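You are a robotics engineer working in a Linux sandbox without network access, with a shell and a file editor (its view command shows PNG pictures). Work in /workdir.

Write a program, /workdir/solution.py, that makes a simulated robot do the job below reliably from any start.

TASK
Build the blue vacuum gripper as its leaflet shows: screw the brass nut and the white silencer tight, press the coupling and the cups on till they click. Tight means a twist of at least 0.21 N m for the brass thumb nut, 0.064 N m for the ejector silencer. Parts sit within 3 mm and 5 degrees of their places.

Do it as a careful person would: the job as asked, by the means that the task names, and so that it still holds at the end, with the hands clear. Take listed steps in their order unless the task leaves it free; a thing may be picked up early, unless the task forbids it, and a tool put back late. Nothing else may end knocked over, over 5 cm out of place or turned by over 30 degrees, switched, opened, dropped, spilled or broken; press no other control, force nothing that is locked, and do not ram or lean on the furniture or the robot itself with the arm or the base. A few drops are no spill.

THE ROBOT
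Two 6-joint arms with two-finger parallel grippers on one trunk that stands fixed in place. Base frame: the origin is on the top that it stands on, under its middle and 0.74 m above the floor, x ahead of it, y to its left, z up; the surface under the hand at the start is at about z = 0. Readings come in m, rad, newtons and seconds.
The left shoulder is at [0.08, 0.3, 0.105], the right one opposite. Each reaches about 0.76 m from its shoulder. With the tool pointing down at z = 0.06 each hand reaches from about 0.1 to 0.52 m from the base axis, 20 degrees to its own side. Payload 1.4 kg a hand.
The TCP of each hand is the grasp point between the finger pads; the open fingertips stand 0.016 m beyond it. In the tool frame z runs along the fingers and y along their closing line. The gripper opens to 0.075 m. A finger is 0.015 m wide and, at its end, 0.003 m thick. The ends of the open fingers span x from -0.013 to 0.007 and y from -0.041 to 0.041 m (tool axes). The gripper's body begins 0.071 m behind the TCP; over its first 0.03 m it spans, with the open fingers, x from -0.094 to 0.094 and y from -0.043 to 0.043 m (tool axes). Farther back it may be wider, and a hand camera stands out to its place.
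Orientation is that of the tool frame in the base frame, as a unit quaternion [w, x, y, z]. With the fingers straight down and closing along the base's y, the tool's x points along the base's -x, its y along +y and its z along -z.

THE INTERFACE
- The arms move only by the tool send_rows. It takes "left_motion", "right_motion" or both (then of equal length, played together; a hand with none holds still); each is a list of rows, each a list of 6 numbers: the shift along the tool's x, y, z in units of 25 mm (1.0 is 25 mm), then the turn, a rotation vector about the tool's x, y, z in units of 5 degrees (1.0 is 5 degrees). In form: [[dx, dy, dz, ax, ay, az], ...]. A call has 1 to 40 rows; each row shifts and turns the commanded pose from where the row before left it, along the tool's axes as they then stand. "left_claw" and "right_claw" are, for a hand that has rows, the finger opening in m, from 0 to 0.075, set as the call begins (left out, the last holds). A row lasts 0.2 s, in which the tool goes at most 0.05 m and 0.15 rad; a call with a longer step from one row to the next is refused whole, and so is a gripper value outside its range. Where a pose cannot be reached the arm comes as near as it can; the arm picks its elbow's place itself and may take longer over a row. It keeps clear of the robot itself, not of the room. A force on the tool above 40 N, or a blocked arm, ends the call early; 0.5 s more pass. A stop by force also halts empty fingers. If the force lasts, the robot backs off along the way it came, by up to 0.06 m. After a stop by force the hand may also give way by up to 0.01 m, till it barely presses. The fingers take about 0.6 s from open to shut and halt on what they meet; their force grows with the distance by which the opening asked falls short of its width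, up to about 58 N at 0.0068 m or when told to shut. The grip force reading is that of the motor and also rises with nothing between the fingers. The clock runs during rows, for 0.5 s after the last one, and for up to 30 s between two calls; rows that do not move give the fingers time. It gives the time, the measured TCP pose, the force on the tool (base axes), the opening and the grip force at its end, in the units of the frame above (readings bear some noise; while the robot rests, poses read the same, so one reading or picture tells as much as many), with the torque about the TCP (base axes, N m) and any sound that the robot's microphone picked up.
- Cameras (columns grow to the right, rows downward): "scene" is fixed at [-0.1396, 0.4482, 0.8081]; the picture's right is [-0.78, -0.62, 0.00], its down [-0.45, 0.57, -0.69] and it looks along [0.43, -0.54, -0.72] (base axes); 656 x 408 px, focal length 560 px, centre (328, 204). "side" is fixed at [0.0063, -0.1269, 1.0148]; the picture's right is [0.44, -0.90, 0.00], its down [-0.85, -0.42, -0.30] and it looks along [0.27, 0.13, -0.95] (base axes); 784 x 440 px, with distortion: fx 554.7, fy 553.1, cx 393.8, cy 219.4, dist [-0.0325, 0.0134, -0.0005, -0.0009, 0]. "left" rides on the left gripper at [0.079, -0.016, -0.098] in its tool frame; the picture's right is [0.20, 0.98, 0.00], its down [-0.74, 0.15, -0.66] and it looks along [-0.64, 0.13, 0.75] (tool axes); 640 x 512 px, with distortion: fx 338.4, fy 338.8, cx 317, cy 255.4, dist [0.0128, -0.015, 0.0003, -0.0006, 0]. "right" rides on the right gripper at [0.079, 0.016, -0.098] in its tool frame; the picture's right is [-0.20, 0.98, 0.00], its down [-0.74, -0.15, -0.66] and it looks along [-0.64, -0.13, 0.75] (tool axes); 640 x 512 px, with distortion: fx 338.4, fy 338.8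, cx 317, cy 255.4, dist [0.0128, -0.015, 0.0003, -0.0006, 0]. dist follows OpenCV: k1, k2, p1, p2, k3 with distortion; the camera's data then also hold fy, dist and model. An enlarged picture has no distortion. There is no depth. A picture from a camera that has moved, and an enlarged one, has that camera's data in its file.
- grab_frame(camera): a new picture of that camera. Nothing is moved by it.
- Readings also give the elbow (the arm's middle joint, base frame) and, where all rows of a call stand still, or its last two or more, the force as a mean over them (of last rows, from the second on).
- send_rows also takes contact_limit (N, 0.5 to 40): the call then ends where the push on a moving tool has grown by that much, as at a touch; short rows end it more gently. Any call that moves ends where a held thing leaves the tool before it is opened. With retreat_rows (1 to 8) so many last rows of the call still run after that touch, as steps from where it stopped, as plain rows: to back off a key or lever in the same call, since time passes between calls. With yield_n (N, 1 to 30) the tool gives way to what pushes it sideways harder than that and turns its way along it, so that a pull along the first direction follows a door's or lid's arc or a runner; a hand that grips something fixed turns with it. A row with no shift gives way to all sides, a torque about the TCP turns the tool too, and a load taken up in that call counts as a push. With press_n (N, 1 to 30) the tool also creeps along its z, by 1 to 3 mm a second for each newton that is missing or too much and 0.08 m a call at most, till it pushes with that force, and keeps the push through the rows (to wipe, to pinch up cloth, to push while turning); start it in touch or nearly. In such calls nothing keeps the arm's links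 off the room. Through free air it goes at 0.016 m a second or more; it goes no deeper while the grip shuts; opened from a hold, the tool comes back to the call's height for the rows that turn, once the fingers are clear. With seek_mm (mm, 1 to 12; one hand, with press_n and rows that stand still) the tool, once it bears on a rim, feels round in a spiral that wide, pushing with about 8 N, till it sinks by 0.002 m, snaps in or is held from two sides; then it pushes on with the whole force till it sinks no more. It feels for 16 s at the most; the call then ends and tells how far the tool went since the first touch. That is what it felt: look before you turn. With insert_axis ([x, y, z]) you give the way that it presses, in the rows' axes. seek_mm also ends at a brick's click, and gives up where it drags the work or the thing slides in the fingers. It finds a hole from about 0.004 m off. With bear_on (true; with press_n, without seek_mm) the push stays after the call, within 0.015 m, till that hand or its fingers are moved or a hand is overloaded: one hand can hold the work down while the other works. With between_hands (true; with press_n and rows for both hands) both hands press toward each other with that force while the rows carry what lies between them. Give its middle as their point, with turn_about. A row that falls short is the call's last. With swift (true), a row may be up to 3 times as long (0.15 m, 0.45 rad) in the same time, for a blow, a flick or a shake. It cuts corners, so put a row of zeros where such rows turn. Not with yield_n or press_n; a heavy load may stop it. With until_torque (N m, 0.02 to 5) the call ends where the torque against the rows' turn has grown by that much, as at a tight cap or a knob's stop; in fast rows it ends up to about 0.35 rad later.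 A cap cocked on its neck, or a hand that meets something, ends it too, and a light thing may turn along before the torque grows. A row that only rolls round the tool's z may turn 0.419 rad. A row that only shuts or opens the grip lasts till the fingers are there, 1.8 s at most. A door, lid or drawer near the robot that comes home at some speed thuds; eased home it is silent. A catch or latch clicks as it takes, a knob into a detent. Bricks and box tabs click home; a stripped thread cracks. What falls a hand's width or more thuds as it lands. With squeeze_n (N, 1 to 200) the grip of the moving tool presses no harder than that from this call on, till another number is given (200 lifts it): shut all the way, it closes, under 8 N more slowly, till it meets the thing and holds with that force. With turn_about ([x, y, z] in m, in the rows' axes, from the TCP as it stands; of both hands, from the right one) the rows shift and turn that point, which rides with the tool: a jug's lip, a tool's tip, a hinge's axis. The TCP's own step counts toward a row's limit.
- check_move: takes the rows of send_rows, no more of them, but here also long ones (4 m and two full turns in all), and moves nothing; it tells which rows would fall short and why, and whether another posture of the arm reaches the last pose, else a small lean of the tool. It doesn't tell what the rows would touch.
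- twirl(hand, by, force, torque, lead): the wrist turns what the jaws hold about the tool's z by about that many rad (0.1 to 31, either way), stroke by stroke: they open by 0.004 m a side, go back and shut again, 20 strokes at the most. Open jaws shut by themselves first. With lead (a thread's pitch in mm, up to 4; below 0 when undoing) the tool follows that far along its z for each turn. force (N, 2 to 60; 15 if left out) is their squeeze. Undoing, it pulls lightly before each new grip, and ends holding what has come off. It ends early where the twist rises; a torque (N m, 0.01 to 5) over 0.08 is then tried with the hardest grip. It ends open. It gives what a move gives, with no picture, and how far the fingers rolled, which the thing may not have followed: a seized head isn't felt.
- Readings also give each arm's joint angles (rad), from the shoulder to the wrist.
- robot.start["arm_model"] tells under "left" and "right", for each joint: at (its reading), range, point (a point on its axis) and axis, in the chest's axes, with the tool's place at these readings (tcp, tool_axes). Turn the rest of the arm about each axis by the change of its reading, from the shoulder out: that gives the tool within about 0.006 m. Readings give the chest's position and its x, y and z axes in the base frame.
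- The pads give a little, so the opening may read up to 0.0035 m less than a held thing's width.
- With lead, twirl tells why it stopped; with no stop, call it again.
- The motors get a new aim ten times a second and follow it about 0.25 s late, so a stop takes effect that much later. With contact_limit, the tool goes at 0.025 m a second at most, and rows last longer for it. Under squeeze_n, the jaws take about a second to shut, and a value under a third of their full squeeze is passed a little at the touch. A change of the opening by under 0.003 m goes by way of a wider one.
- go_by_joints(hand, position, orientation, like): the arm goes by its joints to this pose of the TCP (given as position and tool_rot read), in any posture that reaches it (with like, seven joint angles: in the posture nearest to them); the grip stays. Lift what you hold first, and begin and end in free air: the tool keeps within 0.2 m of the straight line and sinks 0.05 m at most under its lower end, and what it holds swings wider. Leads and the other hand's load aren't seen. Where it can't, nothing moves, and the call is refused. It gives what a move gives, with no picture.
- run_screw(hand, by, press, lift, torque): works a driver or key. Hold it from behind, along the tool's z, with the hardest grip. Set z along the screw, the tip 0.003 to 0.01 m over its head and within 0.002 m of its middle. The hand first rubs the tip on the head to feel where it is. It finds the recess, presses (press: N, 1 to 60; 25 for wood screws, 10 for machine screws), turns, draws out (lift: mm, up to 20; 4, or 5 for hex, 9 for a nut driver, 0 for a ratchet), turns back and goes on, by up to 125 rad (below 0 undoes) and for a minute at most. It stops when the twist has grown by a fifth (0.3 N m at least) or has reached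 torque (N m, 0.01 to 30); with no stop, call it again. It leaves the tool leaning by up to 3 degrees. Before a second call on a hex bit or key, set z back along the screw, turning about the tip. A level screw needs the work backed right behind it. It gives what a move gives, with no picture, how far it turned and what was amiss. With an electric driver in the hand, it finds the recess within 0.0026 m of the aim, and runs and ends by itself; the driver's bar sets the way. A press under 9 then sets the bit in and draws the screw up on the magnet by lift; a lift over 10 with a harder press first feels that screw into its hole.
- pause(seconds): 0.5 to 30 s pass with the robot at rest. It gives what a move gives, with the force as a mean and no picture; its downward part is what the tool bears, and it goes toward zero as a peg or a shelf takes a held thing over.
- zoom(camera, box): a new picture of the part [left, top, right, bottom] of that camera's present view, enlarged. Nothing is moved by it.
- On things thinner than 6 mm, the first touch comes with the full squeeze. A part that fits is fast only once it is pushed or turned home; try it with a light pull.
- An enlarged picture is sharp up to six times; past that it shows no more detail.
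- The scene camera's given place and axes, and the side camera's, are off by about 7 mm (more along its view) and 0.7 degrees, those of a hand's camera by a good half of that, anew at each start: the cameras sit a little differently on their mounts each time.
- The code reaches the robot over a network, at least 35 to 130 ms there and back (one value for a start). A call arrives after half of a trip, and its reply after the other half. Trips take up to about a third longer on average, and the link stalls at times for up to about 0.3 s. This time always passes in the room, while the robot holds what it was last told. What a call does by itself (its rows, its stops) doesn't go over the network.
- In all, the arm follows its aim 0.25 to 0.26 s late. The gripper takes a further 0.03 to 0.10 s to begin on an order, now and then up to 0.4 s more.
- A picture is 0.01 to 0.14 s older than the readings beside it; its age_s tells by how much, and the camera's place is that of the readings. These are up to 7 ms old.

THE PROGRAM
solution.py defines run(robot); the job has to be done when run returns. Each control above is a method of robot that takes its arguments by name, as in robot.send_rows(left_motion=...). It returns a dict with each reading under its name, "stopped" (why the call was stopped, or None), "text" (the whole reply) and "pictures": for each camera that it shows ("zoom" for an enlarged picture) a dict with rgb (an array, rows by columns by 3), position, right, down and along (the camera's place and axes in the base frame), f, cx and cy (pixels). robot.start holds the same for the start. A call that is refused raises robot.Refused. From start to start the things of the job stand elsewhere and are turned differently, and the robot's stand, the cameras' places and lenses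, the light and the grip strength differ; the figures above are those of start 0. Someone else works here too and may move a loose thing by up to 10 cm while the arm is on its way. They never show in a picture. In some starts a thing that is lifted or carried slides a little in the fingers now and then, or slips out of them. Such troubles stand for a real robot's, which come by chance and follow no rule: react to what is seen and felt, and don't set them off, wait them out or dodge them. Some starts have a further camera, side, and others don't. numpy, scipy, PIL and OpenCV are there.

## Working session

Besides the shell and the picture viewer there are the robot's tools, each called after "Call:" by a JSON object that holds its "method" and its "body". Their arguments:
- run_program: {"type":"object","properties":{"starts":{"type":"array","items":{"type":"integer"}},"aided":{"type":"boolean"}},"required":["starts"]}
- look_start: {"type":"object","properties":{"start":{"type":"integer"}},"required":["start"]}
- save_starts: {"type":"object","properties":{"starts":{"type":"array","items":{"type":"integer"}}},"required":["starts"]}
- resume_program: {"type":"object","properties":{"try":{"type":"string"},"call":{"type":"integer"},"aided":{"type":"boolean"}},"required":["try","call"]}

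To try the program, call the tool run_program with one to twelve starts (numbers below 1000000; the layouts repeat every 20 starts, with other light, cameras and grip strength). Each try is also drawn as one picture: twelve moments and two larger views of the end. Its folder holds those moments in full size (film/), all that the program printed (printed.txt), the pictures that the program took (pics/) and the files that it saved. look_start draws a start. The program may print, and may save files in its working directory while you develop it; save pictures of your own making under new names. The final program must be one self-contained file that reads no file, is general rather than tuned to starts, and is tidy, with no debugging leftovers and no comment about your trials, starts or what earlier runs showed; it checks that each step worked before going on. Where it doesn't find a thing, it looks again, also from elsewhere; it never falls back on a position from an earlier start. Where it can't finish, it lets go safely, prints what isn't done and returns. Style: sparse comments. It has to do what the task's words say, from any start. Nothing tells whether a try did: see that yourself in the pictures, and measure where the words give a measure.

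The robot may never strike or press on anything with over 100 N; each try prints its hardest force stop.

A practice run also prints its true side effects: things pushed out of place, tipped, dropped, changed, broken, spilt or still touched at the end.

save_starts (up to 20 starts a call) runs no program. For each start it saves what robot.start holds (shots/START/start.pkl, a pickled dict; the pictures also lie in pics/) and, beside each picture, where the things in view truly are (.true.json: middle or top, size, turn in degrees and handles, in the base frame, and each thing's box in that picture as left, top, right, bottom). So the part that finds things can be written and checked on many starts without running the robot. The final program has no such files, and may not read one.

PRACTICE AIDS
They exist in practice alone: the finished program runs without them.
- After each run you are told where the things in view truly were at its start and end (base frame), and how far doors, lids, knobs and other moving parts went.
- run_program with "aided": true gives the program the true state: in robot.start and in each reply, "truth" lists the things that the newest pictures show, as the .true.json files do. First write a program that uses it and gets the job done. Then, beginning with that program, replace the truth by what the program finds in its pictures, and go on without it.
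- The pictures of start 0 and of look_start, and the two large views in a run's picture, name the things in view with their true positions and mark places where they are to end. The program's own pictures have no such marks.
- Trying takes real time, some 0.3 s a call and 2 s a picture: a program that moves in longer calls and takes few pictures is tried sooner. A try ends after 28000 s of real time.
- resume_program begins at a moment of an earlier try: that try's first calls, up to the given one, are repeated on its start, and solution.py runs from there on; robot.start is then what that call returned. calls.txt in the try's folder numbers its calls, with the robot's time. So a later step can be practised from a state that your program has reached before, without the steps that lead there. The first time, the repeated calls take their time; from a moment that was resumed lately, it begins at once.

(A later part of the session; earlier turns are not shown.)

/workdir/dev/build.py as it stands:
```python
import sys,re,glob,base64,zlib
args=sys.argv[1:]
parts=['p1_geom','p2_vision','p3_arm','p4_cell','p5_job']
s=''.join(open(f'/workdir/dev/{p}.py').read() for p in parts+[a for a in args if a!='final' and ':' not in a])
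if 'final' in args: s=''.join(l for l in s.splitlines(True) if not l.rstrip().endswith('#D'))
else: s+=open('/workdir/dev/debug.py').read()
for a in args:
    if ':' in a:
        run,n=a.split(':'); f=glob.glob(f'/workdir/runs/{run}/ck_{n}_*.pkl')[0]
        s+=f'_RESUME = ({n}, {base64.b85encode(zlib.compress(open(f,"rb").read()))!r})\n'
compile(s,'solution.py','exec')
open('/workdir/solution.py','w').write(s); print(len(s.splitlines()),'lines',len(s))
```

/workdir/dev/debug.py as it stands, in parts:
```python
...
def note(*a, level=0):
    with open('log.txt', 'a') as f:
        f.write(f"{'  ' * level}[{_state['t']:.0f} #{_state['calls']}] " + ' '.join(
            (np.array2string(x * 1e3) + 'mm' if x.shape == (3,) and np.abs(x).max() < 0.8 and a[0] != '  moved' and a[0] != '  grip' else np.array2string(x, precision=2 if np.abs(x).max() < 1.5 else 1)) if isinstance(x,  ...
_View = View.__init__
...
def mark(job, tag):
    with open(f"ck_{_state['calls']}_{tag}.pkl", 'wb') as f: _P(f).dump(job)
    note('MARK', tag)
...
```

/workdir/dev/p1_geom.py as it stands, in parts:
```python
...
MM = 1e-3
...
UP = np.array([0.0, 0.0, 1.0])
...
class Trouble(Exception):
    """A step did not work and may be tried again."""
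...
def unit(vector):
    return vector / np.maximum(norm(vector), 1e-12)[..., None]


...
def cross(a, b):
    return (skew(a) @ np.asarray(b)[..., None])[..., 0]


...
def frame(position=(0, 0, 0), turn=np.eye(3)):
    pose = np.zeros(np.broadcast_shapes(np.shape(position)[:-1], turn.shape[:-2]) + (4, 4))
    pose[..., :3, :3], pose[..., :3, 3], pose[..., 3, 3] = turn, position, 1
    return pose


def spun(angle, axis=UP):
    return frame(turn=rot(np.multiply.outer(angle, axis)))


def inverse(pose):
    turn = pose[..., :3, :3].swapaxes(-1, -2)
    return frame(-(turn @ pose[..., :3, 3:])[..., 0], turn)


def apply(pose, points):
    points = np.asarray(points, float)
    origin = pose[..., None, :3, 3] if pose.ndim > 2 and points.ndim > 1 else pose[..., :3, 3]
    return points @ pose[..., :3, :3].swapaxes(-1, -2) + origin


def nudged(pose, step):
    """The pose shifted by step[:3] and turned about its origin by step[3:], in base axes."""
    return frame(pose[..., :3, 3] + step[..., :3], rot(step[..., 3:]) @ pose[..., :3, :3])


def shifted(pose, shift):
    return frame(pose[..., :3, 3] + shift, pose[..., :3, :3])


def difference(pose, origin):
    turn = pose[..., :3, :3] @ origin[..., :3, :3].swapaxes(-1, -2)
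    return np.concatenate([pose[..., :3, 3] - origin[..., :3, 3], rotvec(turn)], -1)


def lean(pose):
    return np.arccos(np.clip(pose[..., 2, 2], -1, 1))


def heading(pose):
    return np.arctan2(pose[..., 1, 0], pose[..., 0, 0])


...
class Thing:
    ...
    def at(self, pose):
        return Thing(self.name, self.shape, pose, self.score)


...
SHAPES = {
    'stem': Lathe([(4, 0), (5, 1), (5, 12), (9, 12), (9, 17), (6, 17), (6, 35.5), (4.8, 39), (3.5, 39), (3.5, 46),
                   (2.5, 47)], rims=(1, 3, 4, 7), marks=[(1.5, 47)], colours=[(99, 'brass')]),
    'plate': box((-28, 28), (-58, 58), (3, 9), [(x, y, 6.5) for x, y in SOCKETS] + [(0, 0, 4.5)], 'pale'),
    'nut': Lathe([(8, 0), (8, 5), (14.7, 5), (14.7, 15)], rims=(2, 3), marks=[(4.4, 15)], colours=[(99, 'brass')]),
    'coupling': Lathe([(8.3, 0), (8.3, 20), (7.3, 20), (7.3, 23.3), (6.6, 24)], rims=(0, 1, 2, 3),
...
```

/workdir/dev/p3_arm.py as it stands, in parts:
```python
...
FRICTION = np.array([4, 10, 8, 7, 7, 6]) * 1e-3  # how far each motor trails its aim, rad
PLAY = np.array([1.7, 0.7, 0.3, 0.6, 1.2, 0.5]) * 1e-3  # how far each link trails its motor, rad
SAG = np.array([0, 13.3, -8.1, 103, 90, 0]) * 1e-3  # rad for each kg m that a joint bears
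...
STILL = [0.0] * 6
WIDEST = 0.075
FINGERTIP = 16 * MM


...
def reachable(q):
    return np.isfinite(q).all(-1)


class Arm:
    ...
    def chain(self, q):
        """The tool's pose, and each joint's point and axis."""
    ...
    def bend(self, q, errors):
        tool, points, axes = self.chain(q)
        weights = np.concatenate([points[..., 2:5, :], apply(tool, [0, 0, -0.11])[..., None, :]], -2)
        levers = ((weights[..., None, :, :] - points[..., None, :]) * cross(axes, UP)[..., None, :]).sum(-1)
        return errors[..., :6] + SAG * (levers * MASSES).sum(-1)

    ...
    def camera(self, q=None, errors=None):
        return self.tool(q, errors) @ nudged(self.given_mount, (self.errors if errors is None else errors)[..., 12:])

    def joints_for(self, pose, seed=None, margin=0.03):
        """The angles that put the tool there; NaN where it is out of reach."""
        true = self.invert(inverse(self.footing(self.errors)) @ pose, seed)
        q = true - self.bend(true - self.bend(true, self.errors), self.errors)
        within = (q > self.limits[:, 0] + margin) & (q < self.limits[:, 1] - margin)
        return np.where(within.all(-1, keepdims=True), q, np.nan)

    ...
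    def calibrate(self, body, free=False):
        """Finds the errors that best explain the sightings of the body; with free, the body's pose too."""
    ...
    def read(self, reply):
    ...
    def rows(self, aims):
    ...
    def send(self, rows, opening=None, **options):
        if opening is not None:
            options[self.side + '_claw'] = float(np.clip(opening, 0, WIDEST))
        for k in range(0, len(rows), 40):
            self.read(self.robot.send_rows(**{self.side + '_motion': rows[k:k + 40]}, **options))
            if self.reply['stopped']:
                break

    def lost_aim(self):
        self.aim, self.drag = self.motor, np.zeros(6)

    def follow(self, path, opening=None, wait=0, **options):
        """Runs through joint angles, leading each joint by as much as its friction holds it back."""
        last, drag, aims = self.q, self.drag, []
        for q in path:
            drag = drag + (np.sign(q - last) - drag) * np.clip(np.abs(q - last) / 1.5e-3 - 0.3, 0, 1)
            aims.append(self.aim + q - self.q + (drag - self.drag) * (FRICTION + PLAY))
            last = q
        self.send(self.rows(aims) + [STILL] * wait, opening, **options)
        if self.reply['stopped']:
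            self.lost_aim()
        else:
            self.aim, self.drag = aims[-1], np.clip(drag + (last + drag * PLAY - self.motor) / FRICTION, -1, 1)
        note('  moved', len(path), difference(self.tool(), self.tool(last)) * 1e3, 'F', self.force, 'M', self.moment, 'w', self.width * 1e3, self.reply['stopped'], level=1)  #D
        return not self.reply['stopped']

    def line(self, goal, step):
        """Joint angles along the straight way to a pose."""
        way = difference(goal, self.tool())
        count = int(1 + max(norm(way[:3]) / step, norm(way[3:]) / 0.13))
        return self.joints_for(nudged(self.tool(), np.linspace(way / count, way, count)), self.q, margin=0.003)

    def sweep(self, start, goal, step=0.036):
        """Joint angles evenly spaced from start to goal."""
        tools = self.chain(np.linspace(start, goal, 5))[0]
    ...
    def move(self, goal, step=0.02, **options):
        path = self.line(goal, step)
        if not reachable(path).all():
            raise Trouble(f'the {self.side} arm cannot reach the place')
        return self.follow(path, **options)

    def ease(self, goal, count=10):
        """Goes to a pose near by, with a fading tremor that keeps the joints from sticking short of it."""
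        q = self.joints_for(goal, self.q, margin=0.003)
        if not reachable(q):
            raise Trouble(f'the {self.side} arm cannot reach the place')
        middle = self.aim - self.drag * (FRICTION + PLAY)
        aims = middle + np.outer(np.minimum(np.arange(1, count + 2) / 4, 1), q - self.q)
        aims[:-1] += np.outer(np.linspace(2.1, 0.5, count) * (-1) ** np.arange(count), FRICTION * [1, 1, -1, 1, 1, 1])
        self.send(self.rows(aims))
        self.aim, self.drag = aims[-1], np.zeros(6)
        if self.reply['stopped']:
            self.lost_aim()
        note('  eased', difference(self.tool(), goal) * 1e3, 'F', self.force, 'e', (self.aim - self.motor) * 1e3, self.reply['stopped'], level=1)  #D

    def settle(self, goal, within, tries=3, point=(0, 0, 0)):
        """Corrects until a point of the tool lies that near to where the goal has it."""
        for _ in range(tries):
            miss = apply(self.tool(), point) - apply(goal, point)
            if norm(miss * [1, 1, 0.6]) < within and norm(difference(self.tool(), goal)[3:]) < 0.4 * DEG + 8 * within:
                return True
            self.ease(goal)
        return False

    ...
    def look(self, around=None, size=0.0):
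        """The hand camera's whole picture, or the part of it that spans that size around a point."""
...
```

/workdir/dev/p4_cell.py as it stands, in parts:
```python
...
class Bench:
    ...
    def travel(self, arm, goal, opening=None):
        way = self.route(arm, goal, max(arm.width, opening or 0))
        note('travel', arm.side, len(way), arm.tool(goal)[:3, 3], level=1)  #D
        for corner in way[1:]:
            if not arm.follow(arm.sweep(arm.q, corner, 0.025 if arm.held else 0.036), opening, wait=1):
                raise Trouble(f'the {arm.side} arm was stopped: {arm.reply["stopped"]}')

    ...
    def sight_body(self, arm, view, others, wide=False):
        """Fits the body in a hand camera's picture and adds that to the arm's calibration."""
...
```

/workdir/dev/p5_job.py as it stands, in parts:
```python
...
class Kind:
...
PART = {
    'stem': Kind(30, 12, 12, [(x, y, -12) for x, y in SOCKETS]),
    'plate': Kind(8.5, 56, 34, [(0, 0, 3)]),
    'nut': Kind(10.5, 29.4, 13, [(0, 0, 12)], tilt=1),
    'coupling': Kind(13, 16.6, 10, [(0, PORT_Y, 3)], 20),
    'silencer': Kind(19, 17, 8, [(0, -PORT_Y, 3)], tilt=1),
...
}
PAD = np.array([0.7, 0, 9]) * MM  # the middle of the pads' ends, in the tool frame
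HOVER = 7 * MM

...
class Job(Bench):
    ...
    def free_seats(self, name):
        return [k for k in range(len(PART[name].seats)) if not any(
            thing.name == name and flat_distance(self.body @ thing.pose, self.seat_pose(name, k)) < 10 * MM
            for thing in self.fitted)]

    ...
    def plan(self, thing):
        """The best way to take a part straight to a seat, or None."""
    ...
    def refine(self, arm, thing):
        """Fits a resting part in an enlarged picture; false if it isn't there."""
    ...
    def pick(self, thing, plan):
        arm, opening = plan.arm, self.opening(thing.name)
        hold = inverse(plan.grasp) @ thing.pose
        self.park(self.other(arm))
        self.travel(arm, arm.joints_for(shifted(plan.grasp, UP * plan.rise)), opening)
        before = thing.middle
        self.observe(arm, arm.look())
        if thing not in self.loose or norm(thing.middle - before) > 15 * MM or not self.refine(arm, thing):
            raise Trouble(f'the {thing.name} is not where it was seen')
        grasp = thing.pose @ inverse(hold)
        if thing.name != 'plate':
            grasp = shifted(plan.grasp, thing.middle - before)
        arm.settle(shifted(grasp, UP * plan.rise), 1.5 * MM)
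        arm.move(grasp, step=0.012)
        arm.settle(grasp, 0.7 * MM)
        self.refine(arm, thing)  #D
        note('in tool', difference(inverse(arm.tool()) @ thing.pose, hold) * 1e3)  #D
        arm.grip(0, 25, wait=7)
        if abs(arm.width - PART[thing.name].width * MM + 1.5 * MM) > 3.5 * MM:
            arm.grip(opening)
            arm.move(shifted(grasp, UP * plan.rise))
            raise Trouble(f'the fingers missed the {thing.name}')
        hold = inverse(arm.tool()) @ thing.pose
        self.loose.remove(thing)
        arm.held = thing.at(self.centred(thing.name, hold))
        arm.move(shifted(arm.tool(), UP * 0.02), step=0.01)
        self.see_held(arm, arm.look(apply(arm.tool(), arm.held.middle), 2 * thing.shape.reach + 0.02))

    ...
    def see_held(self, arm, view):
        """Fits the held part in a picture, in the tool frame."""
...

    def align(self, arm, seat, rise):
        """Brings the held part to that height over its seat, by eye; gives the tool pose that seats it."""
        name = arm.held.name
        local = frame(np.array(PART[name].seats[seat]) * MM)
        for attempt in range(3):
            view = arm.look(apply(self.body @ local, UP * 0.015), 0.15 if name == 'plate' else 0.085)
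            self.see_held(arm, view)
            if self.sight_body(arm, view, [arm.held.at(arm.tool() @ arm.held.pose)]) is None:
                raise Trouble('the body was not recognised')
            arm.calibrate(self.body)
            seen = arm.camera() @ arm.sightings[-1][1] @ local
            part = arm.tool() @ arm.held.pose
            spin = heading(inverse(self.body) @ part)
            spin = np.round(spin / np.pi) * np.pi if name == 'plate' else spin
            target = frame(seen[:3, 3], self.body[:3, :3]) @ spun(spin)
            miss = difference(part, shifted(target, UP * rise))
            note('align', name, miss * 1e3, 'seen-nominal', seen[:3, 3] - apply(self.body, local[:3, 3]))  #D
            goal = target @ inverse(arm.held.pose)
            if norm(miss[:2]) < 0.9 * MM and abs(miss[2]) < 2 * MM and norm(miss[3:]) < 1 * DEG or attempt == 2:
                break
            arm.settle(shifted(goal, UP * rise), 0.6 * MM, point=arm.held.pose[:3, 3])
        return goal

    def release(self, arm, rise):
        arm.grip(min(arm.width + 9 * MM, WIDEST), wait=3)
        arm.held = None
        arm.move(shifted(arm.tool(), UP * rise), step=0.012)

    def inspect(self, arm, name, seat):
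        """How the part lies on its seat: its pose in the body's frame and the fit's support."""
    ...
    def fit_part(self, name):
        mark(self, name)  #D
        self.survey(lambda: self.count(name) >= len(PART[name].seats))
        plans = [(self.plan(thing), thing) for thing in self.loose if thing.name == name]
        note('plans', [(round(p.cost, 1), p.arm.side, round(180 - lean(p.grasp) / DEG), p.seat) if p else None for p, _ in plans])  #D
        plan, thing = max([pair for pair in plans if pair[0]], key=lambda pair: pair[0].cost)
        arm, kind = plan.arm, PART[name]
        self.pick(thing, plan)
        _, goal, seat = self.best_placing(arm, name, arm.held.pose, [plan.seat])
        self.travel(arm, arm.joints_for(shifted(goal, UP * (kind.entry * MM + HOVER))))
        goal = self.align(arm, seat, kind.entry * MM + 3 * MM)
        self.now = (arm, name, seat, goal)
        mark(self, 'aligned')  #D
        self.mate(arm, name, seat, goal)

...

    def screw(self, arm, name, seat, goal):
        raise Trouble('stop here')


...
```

View /tmp/v.png

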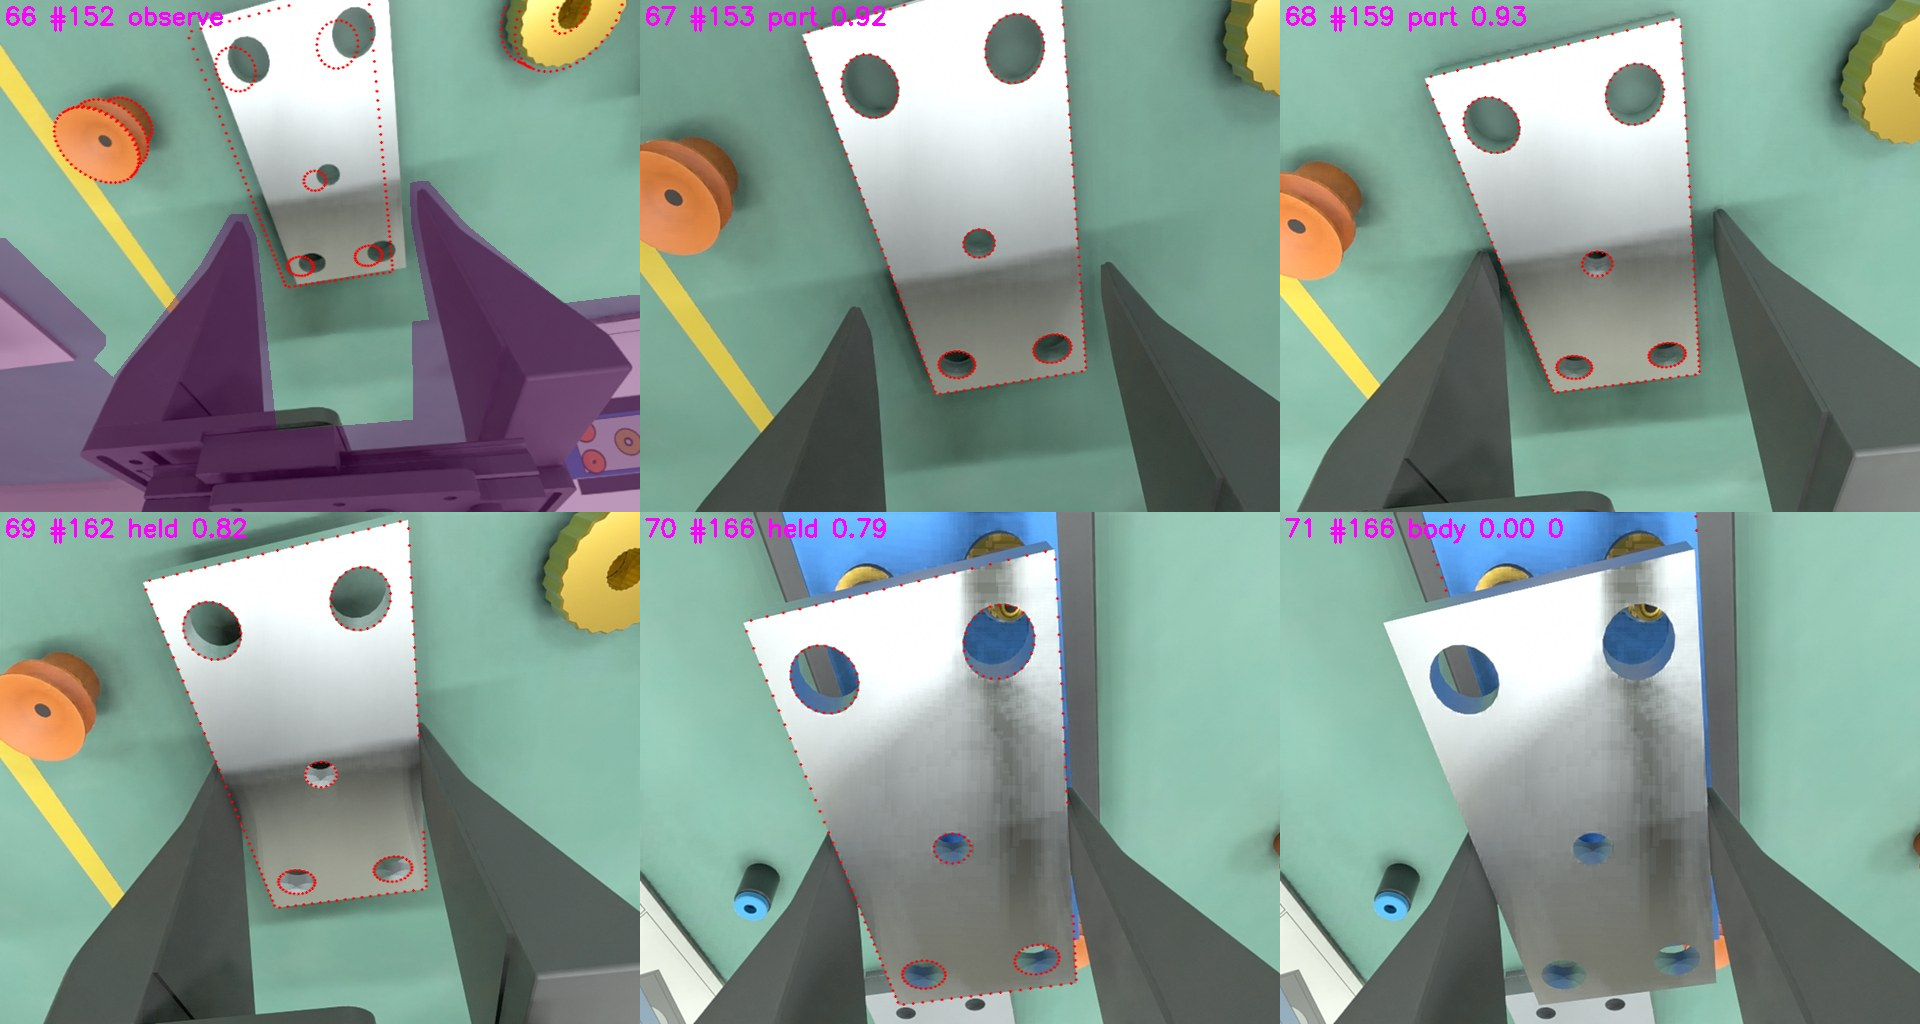

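```bash
cd /workdir; python - <<'E'
def sub(f,a,b):
    s=open(f).read(); assert a in s,(f,a); open(f,'w').write(s.replace(a,b))
def between(f,a,b,new):
    s=open(f).read(); i=s.index(a); j=s.index(b,i); open(f,'w').write(s[:i]+new+s[j:])
A='dev/p3_arm.py'
sub(A,"PLAY = np","STIFFNESS = np.array([80, 80, 80, 10, 10, 10.0])  # N m for each rad that a motor is off its aim\nPLAY = np")
between(A,"    def lost_aim(self):","    def line(self",'''    def lost_aim(self):
        self.aim, self.drag = self.motor, np.zeros(6)

    def drive(self, aims, drag, opening=None, wait=0, touching=False, **options):
        """Sends the motors through these aims. In free air, where they come to rest tells where the command is."""
        self.send(self.rows(aims) + [STILL] * wait, opening, **options)
        self.aim, self.drag = aims[-1], drag
        if self.reply['stopped']:
            self.lost_aim()
        elif not touching:
            likely = self.motor + drag * FRICTION
            self.aim = likely + np.clip(0.4 * (self.aim - likely), -3e-3, 3e-3)
        return not self.reply['stopped']

    def follow(self, path, opening=None, wait=0, **options):
        """Runs through joint angles, leading each joint by as much as its friction holds it back."""
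        last, drag, aims = self.q, self.drag, []
        for q in path:
            drag = drag + (np.sign(q - last) - drag) * np.clip(np.abs(q - last) / 1.5e-3 - 0.3, 0, 1)
            aims.append(q + drag * (FRICTION + PLAY))
            last = q
        done = self.drive(aims, drag, opening, wait, **options)
        note('  moved', len(path), difference(self.tool(), self.tool(last)) * 1e3, 'F', self.force, 'M', self.moment, 'w', self.width * 1e3, self.reply['stopped'], level=1)  #D
        return done

''')
between(A,"    def ease(self","    def settle(self",'''    def ease(self, goals, tremor=(2.1, 0.5), push=0.0, touching=False):
        """Goes through poses near by, a row for each, with a fading tremor that keeps the joints from sticking.

        With push (N, for each row) it also bears straight down on what it holds."""
        q = self.joints_for(np.array(goals), self.q, margin=0.003)
        if not reachable(q).all():
            raise Trouble(f'the {self.side} arm cannot reach the place')
        tool, points, axes = self.chain(self.q + self.bend(self.q, self.errors))
        lever = cross(axes, apply(tool, PAD if self.held is None else self.held.middle) - points)[:, 2]
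        aims = q - np.multiply.outer(push, lever / STIFFNESS)
        swings = np.linspace(*tremor, len(q) - 1) * (-1) ** np.arange(len(q) - 1)
        aims[:-1] += np.outer(swings, FRICTION * [1, 1, -1, 1, 1, 1])
        done = self.drive(aims, np.zeros(6), touching=touching)
        note('  eased', difference(self.tool(), goals[-1]) * 1e3, 'F', self.force * 1.0, 'e', (aims[-1] - self.motor) * 1e3, self.reply['stopped'], level=1)  #D
        return done

''')
sub(A,"            self.ease(goal)\n","            self.ease(steps(self.tool(), goal, 3) + [goal] * 6)\n")
sub(A,"FINGERTIP = 16 * MM\n","PAD = np.array([0.7, 0, 9]) * MM  # the middle of the pads' ends, in the tool frame\n")
sub('dev/p1_geom.py',"def lean(pose):",'''def steps(start, goal, count):
    way = difference(goal, start)
    return list(nudged(start, np.linspace(way / count, way, count)))


def lean(pose):''')
sub('dev/p1_geom.py',"(-58, 58), (3, 9)","(-58, 58), (0, 9)")
sub(A,"""        return self.joints_for(nudged(self.tool(), np.linspace(way / count, way, count)), self.q, margin=0.003)""","""        return self.joints_for(np.array(steps(self.tool(), goal, count)), self.q, margin=0.003)""")
sub('dev/debug.py',"and a[0] != '  moved'","and a[0] != '  moved' and a[0] != '  eased' and a[0] != 'F'")
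J='dev/p5_job.py'
sub(J,"PAD = np.array([0.7, 0, 9]) * MM  # the middle of the pads' ends, in the tool frame\n","")
sub(J,"Kind(8.5, 56, 34, [(0, 0, 3)])","Kind(8.5, 56, 30, [(0, 0, 5)])")
sub(J,"Kind(10.5, 29.4, 13, [(0, 0, 12)]","Kind(10.5, 29.4, 11, [(0, 0, 14)]")
between(J,"    def align(self","    def release(self",'''    def sight_seat(self, arm, seat):
        """Looks at the held part and the body together; gives the tool pose that seats the part."""
        name = arm.held.name
        local = frame(np.array(PART[name].seats[seat]) * MM)
        if name == 'plate':
            view = arm.look()
        else:
            view = arm.look(apply(self.body @ local, UP * (PART[name].entry + 5) * MM), 0.1)
        self.see_held(arm, view)
        seen = self.body @ local
        if self.sight_body(arm, view, [arm.held.at(arm.tool() @ arm.held.pose)]) is not None:
            arm.calibrate(self.body)
            seen = arm.camera() @ arm.sightings[-1][1] @ local
        part = arm.tool() @ arm.held.pose
        spin = heading(inverse(self.body) @ part)
        spin = np.round(spin / np.pi) * np.pi if name == 'plate' else spin
        nominal = apply(self.body, local[:3, 3])
        target = frame((seen[:3, 3] + nominal) / 2, self.body[:3, :3]) @ spun(spin)
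        note('align', name, difference(part, target) * 1e3, 'seen-nominal', seen[:3, 3] - nominal)  #D
        return target @ inverse(arm.held.pose)

    def peck(self, arm, goal, entry, depth):
        """Sets the held part down lightly on its mate; gives how far it went in."""
        over, under = shifted(goal, UP * (entry + 2 * MM)), shifted(goal, UP * (entry - depth))
        arm.ease(steps(arm.tool(), over, 2) + [over] * 2 + steps(over, under, 6) + [under] * 2, (2.1, 0.9), touching=True)
        return entry - self.miss(arm, goal)[2]

    def miss(self, arm, goal):
        return apply(arm.tool(), arm.held.pose[:3, 3]) - apply(goal, arm.held.pose[:3, 3])

''')
between(J,"        self.travel(arm, arm.joints_for(shifted(goal, UP * (kind.entry","    def screw(self",'''        over = shifted(goal, UP * (kind.entry * MM + HOVER))
        if name == 'plate':
            self.travel(arm, arm.joints_for(over @ frame([-0.065, 0, -0.01])))
            self.sight_seat(arm, seat)
        self.travel(arm, arm.joints_for(over))
        goal = self.sight_seat(arm, seat)
        arm.settle(shifted(goal, UP * (kind.entry + 4) * MM), 1 * MM, 1)
        goal = self.sight_seat(arm, seat)
        self.now = (arm, name, seat, goal)
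        mark(self, 'aligned')  #D
        self.mate(arm, name, seat, goal)

    def mate(self, arm, name, seat, goal):
        kind = PART[name]
        ahead = unit((arm.tool()[:3, 3] - arm.camera()[:3, 3]) * [1, 1, 0])
        for k, (a, b) in enumerate([(0, 0), (0, 0), (1.3, 0), (-1.3, 0), (0, 1.3), (0, -1.3), (2.5, 0), (-2.5, 0)]):
            sunk = self.peck(arm, shifted(goal, (a * ahead + b * cross(UP, ahead)) * MM), kind.entry * MM, 7 * MM)
            note('peck', name, k, sunk * 1e3, self.miss(arm, goal), 'F', arm.force * 1.0)  #D
            if sunk > 3.5 * MM or name not in ('stem', 'plate') and k >= 2:
                break
        if name in ('nut', 'silencer'):
            self.now = (arm, name, seat, goal)
            mark(self, 'pecked')  #D
            return self.screw(arm, name, seat, goal)
        count = int(kind.entry / 3) + 2
        arm.ease(steps(arm.tool(), goal, count) + [goal] * 3, (1.8, 0.9), np.linspace(0, 3, count + 3), touching=True)
        note('down', name, self.miss(arm, goal), 'F', arm.force * 1.0)  #D
        if name in ('cup', 'coupling'):
            self.sight_seat(arm, seat)
            for force in (6, 10, 14, 18, 23, 28):
                arm.ease([goal] * 4, (1, 0.5), force, touching=True)
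                note('press', force, difference(arm.tool(), goal) * 1e3, 'F', arm.force * 1.0, [k for k in arm.reply if 'sound' in k or 'hear' in k])  #D
                if 'click' in arm.reply['text']:
                    break
            self.sight_seat(arm, seat)
        arm.ease([arm.tool()] * 4, (1.5, 0.5), touching=True)
        self.release(arm, 0.03)
        pose, support = self.inspect(arm, name, seat)
        self.fitted.append(Thing(name, SHAPES[name], frame(np.array(kind.seats[seat]) * MM)))

''')
sub(J,"""        arm.settle(shifted(grasp, UP * plan.rise), 1.5 * MM)
        arm.move(grasp, step=0.012)
        arm.settle(grasp, 0.7 * MM)
        self.refine(arm, thing)  #D
""","""        arm.settle(shifted(grasp, UP * plan.rise), 2.5 * MM, 2)
        arm.move(shifted(grasp, UP * 3 * MM), step=0.012)
        arm.settle(grasp, 1.2 * MM, 2)
""")
E
cat > dev/x1.py <<'E'


def resumed(job):
    for arm in job.arms: arm.lost_aim()
    for name in ['stem', 'plate', 'coupling', 'cup', 'nut']:
        while len(job.free_seats(name)) > 2 * (name == 'cup'):
            job.fit_part(name)
E
python dev/build.py x1 014_start1:149
```

```text
1574 lines 561494
```

Call:
{"method": "resume_program", "body": {"try": "014_start1", "call": 149}}

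```text
start 1: the program ran to its end; ended at 376 s after 3 calls; force stops 0; side effects: none; picture: runs/015_start1/film.png
truly, at the start (base frame, m): cup stem middle [0.205, -0.112, 0.024], turned 174.0 degrees; cup stem middle [0.436, -0.037, 0.024], turned -81.0 degrees; cup stem middle [0.208, -0.061, 0.024], turned 56.0 degrees; cup stem middle [0.257, -0.055, 0.024], turned 90.0 degrees; clamp plate middle [0.379, -0.27, 0.005], turned 1.0 degrees; brass thumb nut middle [0.339, -0.192, 0.008], turned -87.0 degrees; ejector silencer middle [0.127, 0.049, 0.015], turned 127.0 degrees; hose coupling middle [0.449, 0.016, 0.012], turned -44.0 degrees; suction cup middle [0.199, 0.045, 0.012], turned -56.0 degrees; suction cup middle [0.315, 0.243, 0.012], turned 94.0 degrees; suction cup middle [0.346, -0.342, 0.012], turned -74.0 degrees; suction cup middle [0.307, 0.076, 0.012], turned -100.0 degrees; blue pump head middle [0.36, 0.32, 0.013], turned -90.0 degrees; inlet filter middle [0.465, 0.33, 0.02], turned -90.0 degrees; valve plate middle [0.36, 0.408, 0.005], turned -90.0 degrees; pump diaphragm middle [0.468, 0.405, 0.007], turned -90.0 degrees
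truly, at the end (base frame, m): cup stem middle [0.336, -0.128, 0.052], turned -102.0 degrees; cup stem middle [0.323, -0.1, 0.056], turned -170.0 degrees; cup stem middle [0.163, -0.027, 0.008], turned -50.0 degrees; cup stem middle [0.208, -0.079, 0.008], turned 24.0 degrees; clamp plate middle [0.379, -0.27, 0.005], turned 1.0 degrees; brass thumb nut middle [0.339, -0.192, 0.008], turned -87.0 degrees; ejector silencer middle [0.127, 0.049, 0.015], turned 127.0 degrees; hose coupling middle [0.449, 0.016, 0.012], turned -44.0 degrees; suction cup middle [0.199, 0.045, 0.012], turned -56.0 degrees; suction cup middle [0.315, 0.243, 0.012], turned 94.0 degrees; suction cup middle [0.346, -0.342, 0.012], turned -74.0 degrees; suction cup middle [0.307, 0.076, 0.012], turned -100.0 degrees; black thumb nut middle [0.235, 0.408, 0.008], turned -90.0 degrees; black thumb nut middle [0.235, 0.465, 0.008], turned -90.0 degrees; gripper body middle [0.34, -0.055, 0.035], turned -90.0 degrees; blue pump head middle [0.36, 0.32, 0.013], turned -90.0 degrees
esumed(_load(zlib.decompress(base64.b85decode(_RESUME[1])), Spy(robot)))
    ~~~~~~~^^^^^^^^^^^^^^^^^^^^^^^^^^^^^^^^^^^^^^^^^^^^^^^^^^^^^^^^^^^^^^^^^^
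  File "solution.py", line 1507, in resumed
    job.fit_part(name)
    ~~~~~~~~~~~~^^^^^^
  File "solution.py", line 1443, in fit_part
    self.pick(thing, plan)
    ~~~~~~~~~^^^^^^^^^^^^^
  File "solution.py", line 1344, in pick
    raise Trouble(f'the {thing.name} is not where it was seen')
<run_path>.Trouble: the plate is not where it was seen
```

```bash
cd /workdir; cat > dev/x1.py <<'E'


def screw(self, arm, name, seat, goal):
    self.sight_seat(arm, seat)
    for k in range(5):
        arm.read(arm.robot.twirl(hand=arm.side, by=12 if k else 6, force=15, torque=0.28 if name == 'nut' else 0.08, lead=1.25))
        arm.lost_aim()
        note('twirl', difference(arm.tool(), goal) * 1e3, 'w', arm.width * 1e3, 'M', arm.moment, arm.reply['stopped'])
        arm.held = None
        self.inspect(arm, name, seat)
        if arm.reply['stopped']: break
    arm.move(shifted(arm.tool(), UP * 0.03), step=0.012)
    self.inspect(arm, name, seat)
    self.fitted.append(Thing(name, SHAPES[name], frame(np.array(PART[name].seats[seat]) * MM)))
Job.screw = screw

def resumed(job):
    for name in ['coupling', 'silencer', 'stem', 'plate', 'nut', 'cup']:
        for k in PART[name].seats:
            try:
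                job.fit_part(name)
            except Exception:
                import traceback; note('FAIL', traceback.format_exc()[-300:])
                if any(arm.held for arm in job.arms): return
E
python dev/build.py x1
```

```text
1590 lines 79976
```

Call:
{"method": "run_program", "body": {"starts": [1,4]}}

```text
start 1: the program ran to its end; ended at 598 s after 275 calls; force stops 0; side effects: none; picture: runs/016_start1/film.png
truly, at the start (base frame, m): cup stem middle [0.205, -0.112, 0.024], turned 174.0 degrees; cup stem middle [0.436, -0.037, 0.024], turned -81.0 degrees; cup stem middle [0.208, -0.061, 0.024], turned 56.0 degrees; cup stem middle [0.257, -0.055, 0.024], turned 90.0 degrees; clamp plate middle [0.379, -0.27, 0.005], turned 1.0 degrees; brass thumb nut middle [0.339, -0.192, 0.008], turned -87.0 degrees; ejector silencer middle [0.127, 0.049, 0.015], turned 127.0 degrees; hose coupling middle [0.449, 0.016, 0.012], turned -44.0 degrees; suction cup middle [0.199, 0.045, 0.012], turned -56.0 degrees; suction cup middle [0.315, 0.243, 0.012], turned 94.0 degrees; suction cup middle [0.346, -0.342, 0.012], turned -74.0 degrees; suction cup middle [0.307, 0.076, 0.012], turned -100.0 degrees; blue pump head middle [0.36, 0.32, 0.013], turned -90.0 degrees; inlet filter middle [0.465, 0.33, 0.02], turned -90.0 degrees; valve plate middle [0.36, 0.408, 0.005], turned -90.0 degrees; pump diaphragm middle [0.468, 0.405, 0.007], turned -90.0 degrees
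truly, at the end (base frame, m): cup stem middle [0.357, -0.1, 0.056], turned 123.0 degrees; cup stem middle [0.323, -0.1, 0.056], turned -170.0 degrees; cup stem middle [0.357, -0.01, 0.056], turned -33.0 degrees; cup stem middle [0.323, -0.01, 0.056], turned 30.0 degrees; clamp plate middle [0.379, -0.27, 0.005], turned 1.0 degrees; brass thumb nut middle [0.339, -0.192, 0.008], turned -87.0 degrees; ejector silencer middle [0.34, -0.141, 0.065], turned 61.0 degrees; hose coupling middle [0.362, 0.03, 0.052], turned -90.0 degrees; suction cup middle [0.357, -0.01, 0.083], turned -9.0 degrees; suction cup middle [0.265, -0.088, 0.012], turned 120.0 degrees; suction cup middle [0.346, -0.342, 0.012], turned -74.0 degrees; suction cup middle [0.367, -0.219, 0.012], turned 158.0 degrees; gripper body middle [0.34, -0.055, 0.035], turned -90.0 degrees; stem rack middle [0.38, 0.135, 0.009], turned -90.0 degrees; green lens middle [0.17, -0.455, 0.028], turned -90.0 degrees; vacuum gripper leaflet middle [0.601, 0.021, 0.133], turned -88.0 degrees
True

start 4: the program ran to its end; ended at 684 s after 295 calls; force stops 0; side effects: none; picture: runs/016_start4/film.png
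truly, at the start (base frame, m): cup stem middle [0.463, 0.123, 0.024], turned 160.0 degrees; cup stem middle [0.27, 0.088, 0.024], turned 68.0 degrees; cup stem middle [0.18, -0.216, 0.024], turned -136.0 degrees; cup stem middle [0.48, -0.063, 0.024], turned -135.0 degrees; clamp plate middle [0.332, -0.426, 0.005], turned -45.0 degrees; brass thumb nut middle [0.16, -0.133, 0.008], turned 108.0 degrees; ejector silencer middle [0.312, -0.022, 0.015], turned 55.0 degrees; hose coupling middle [0.441, -0.038, 0.012], turned 92.0 degrees; suction cup middle [0.222, -0.154, 0.012], turned -169.0 degrees; suction cup middle [0.437, -0.305, 0.012], turned -57.0 degrees; suction cup middle [0.454, -0.21, 0.012], turned -137.0 degrees; suction cup middle [0.186, -0.025, 0.012], turned -95.0 degrees; valve plate middle [0.36, 0.308, 0.005], turned -90.0 degrees; inlet filter middle [0.465, 0.23, 0.02], turned -90.0 degrees; pump diaphragm middle [0.468, 0.305, 0.007], turned -90.0 degrees; blue pump head middle [0.36, 0.22, 0.013], turned -90.0 degrees
truly, at the end (base frame, m): cup stem middle [0.356, -0.141, 0.052], turned 5.0 degrees; cup stem middle [0.357, -0.2, 0.056], turned -81.0 degrees; cup stem middle [0.18, -0.216, 0.024], turned -136.0 degrees; cup stem middle [0.357, -0.11, 0.056], turned 102.0 degrees; clamp plate middle [0.332, -0.426, 0.005], turned -45.0 degrees; brass thumb nut middle [0.16, -0.133, 0.008], turned 108.0 degrees; ejector silencer middle [0.312, -0.022, 0.015], turned 55.0 degrees; hose coupling middle [0.34, -0.069, 0.059], turned 15.0 degrees; suction cup middle [0.357, -0.11, 0.083], turned 147.0 degrees; suction cup middle [0.321, -0.12, 0.056], turned -69.0 degrees; suction cup middle [0.357, -0.2, 0.083], turned 163.0 degrees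; suction cup middle [0.333, -0.201, 0.056], turned -169.0 degrees; gripper body middle [0.34, -0.155, 0.035], turned -90.0 degrees; black thumb nut middle [0.235, 0.308, 0.008], turned -90.0 degrees; black thumb nut middle [0.235, 0.365, 0.008], turned -90.0 degrees; link pipe middle [0.235, 0.475, 0.013], turned -90.0 degrees
False
```

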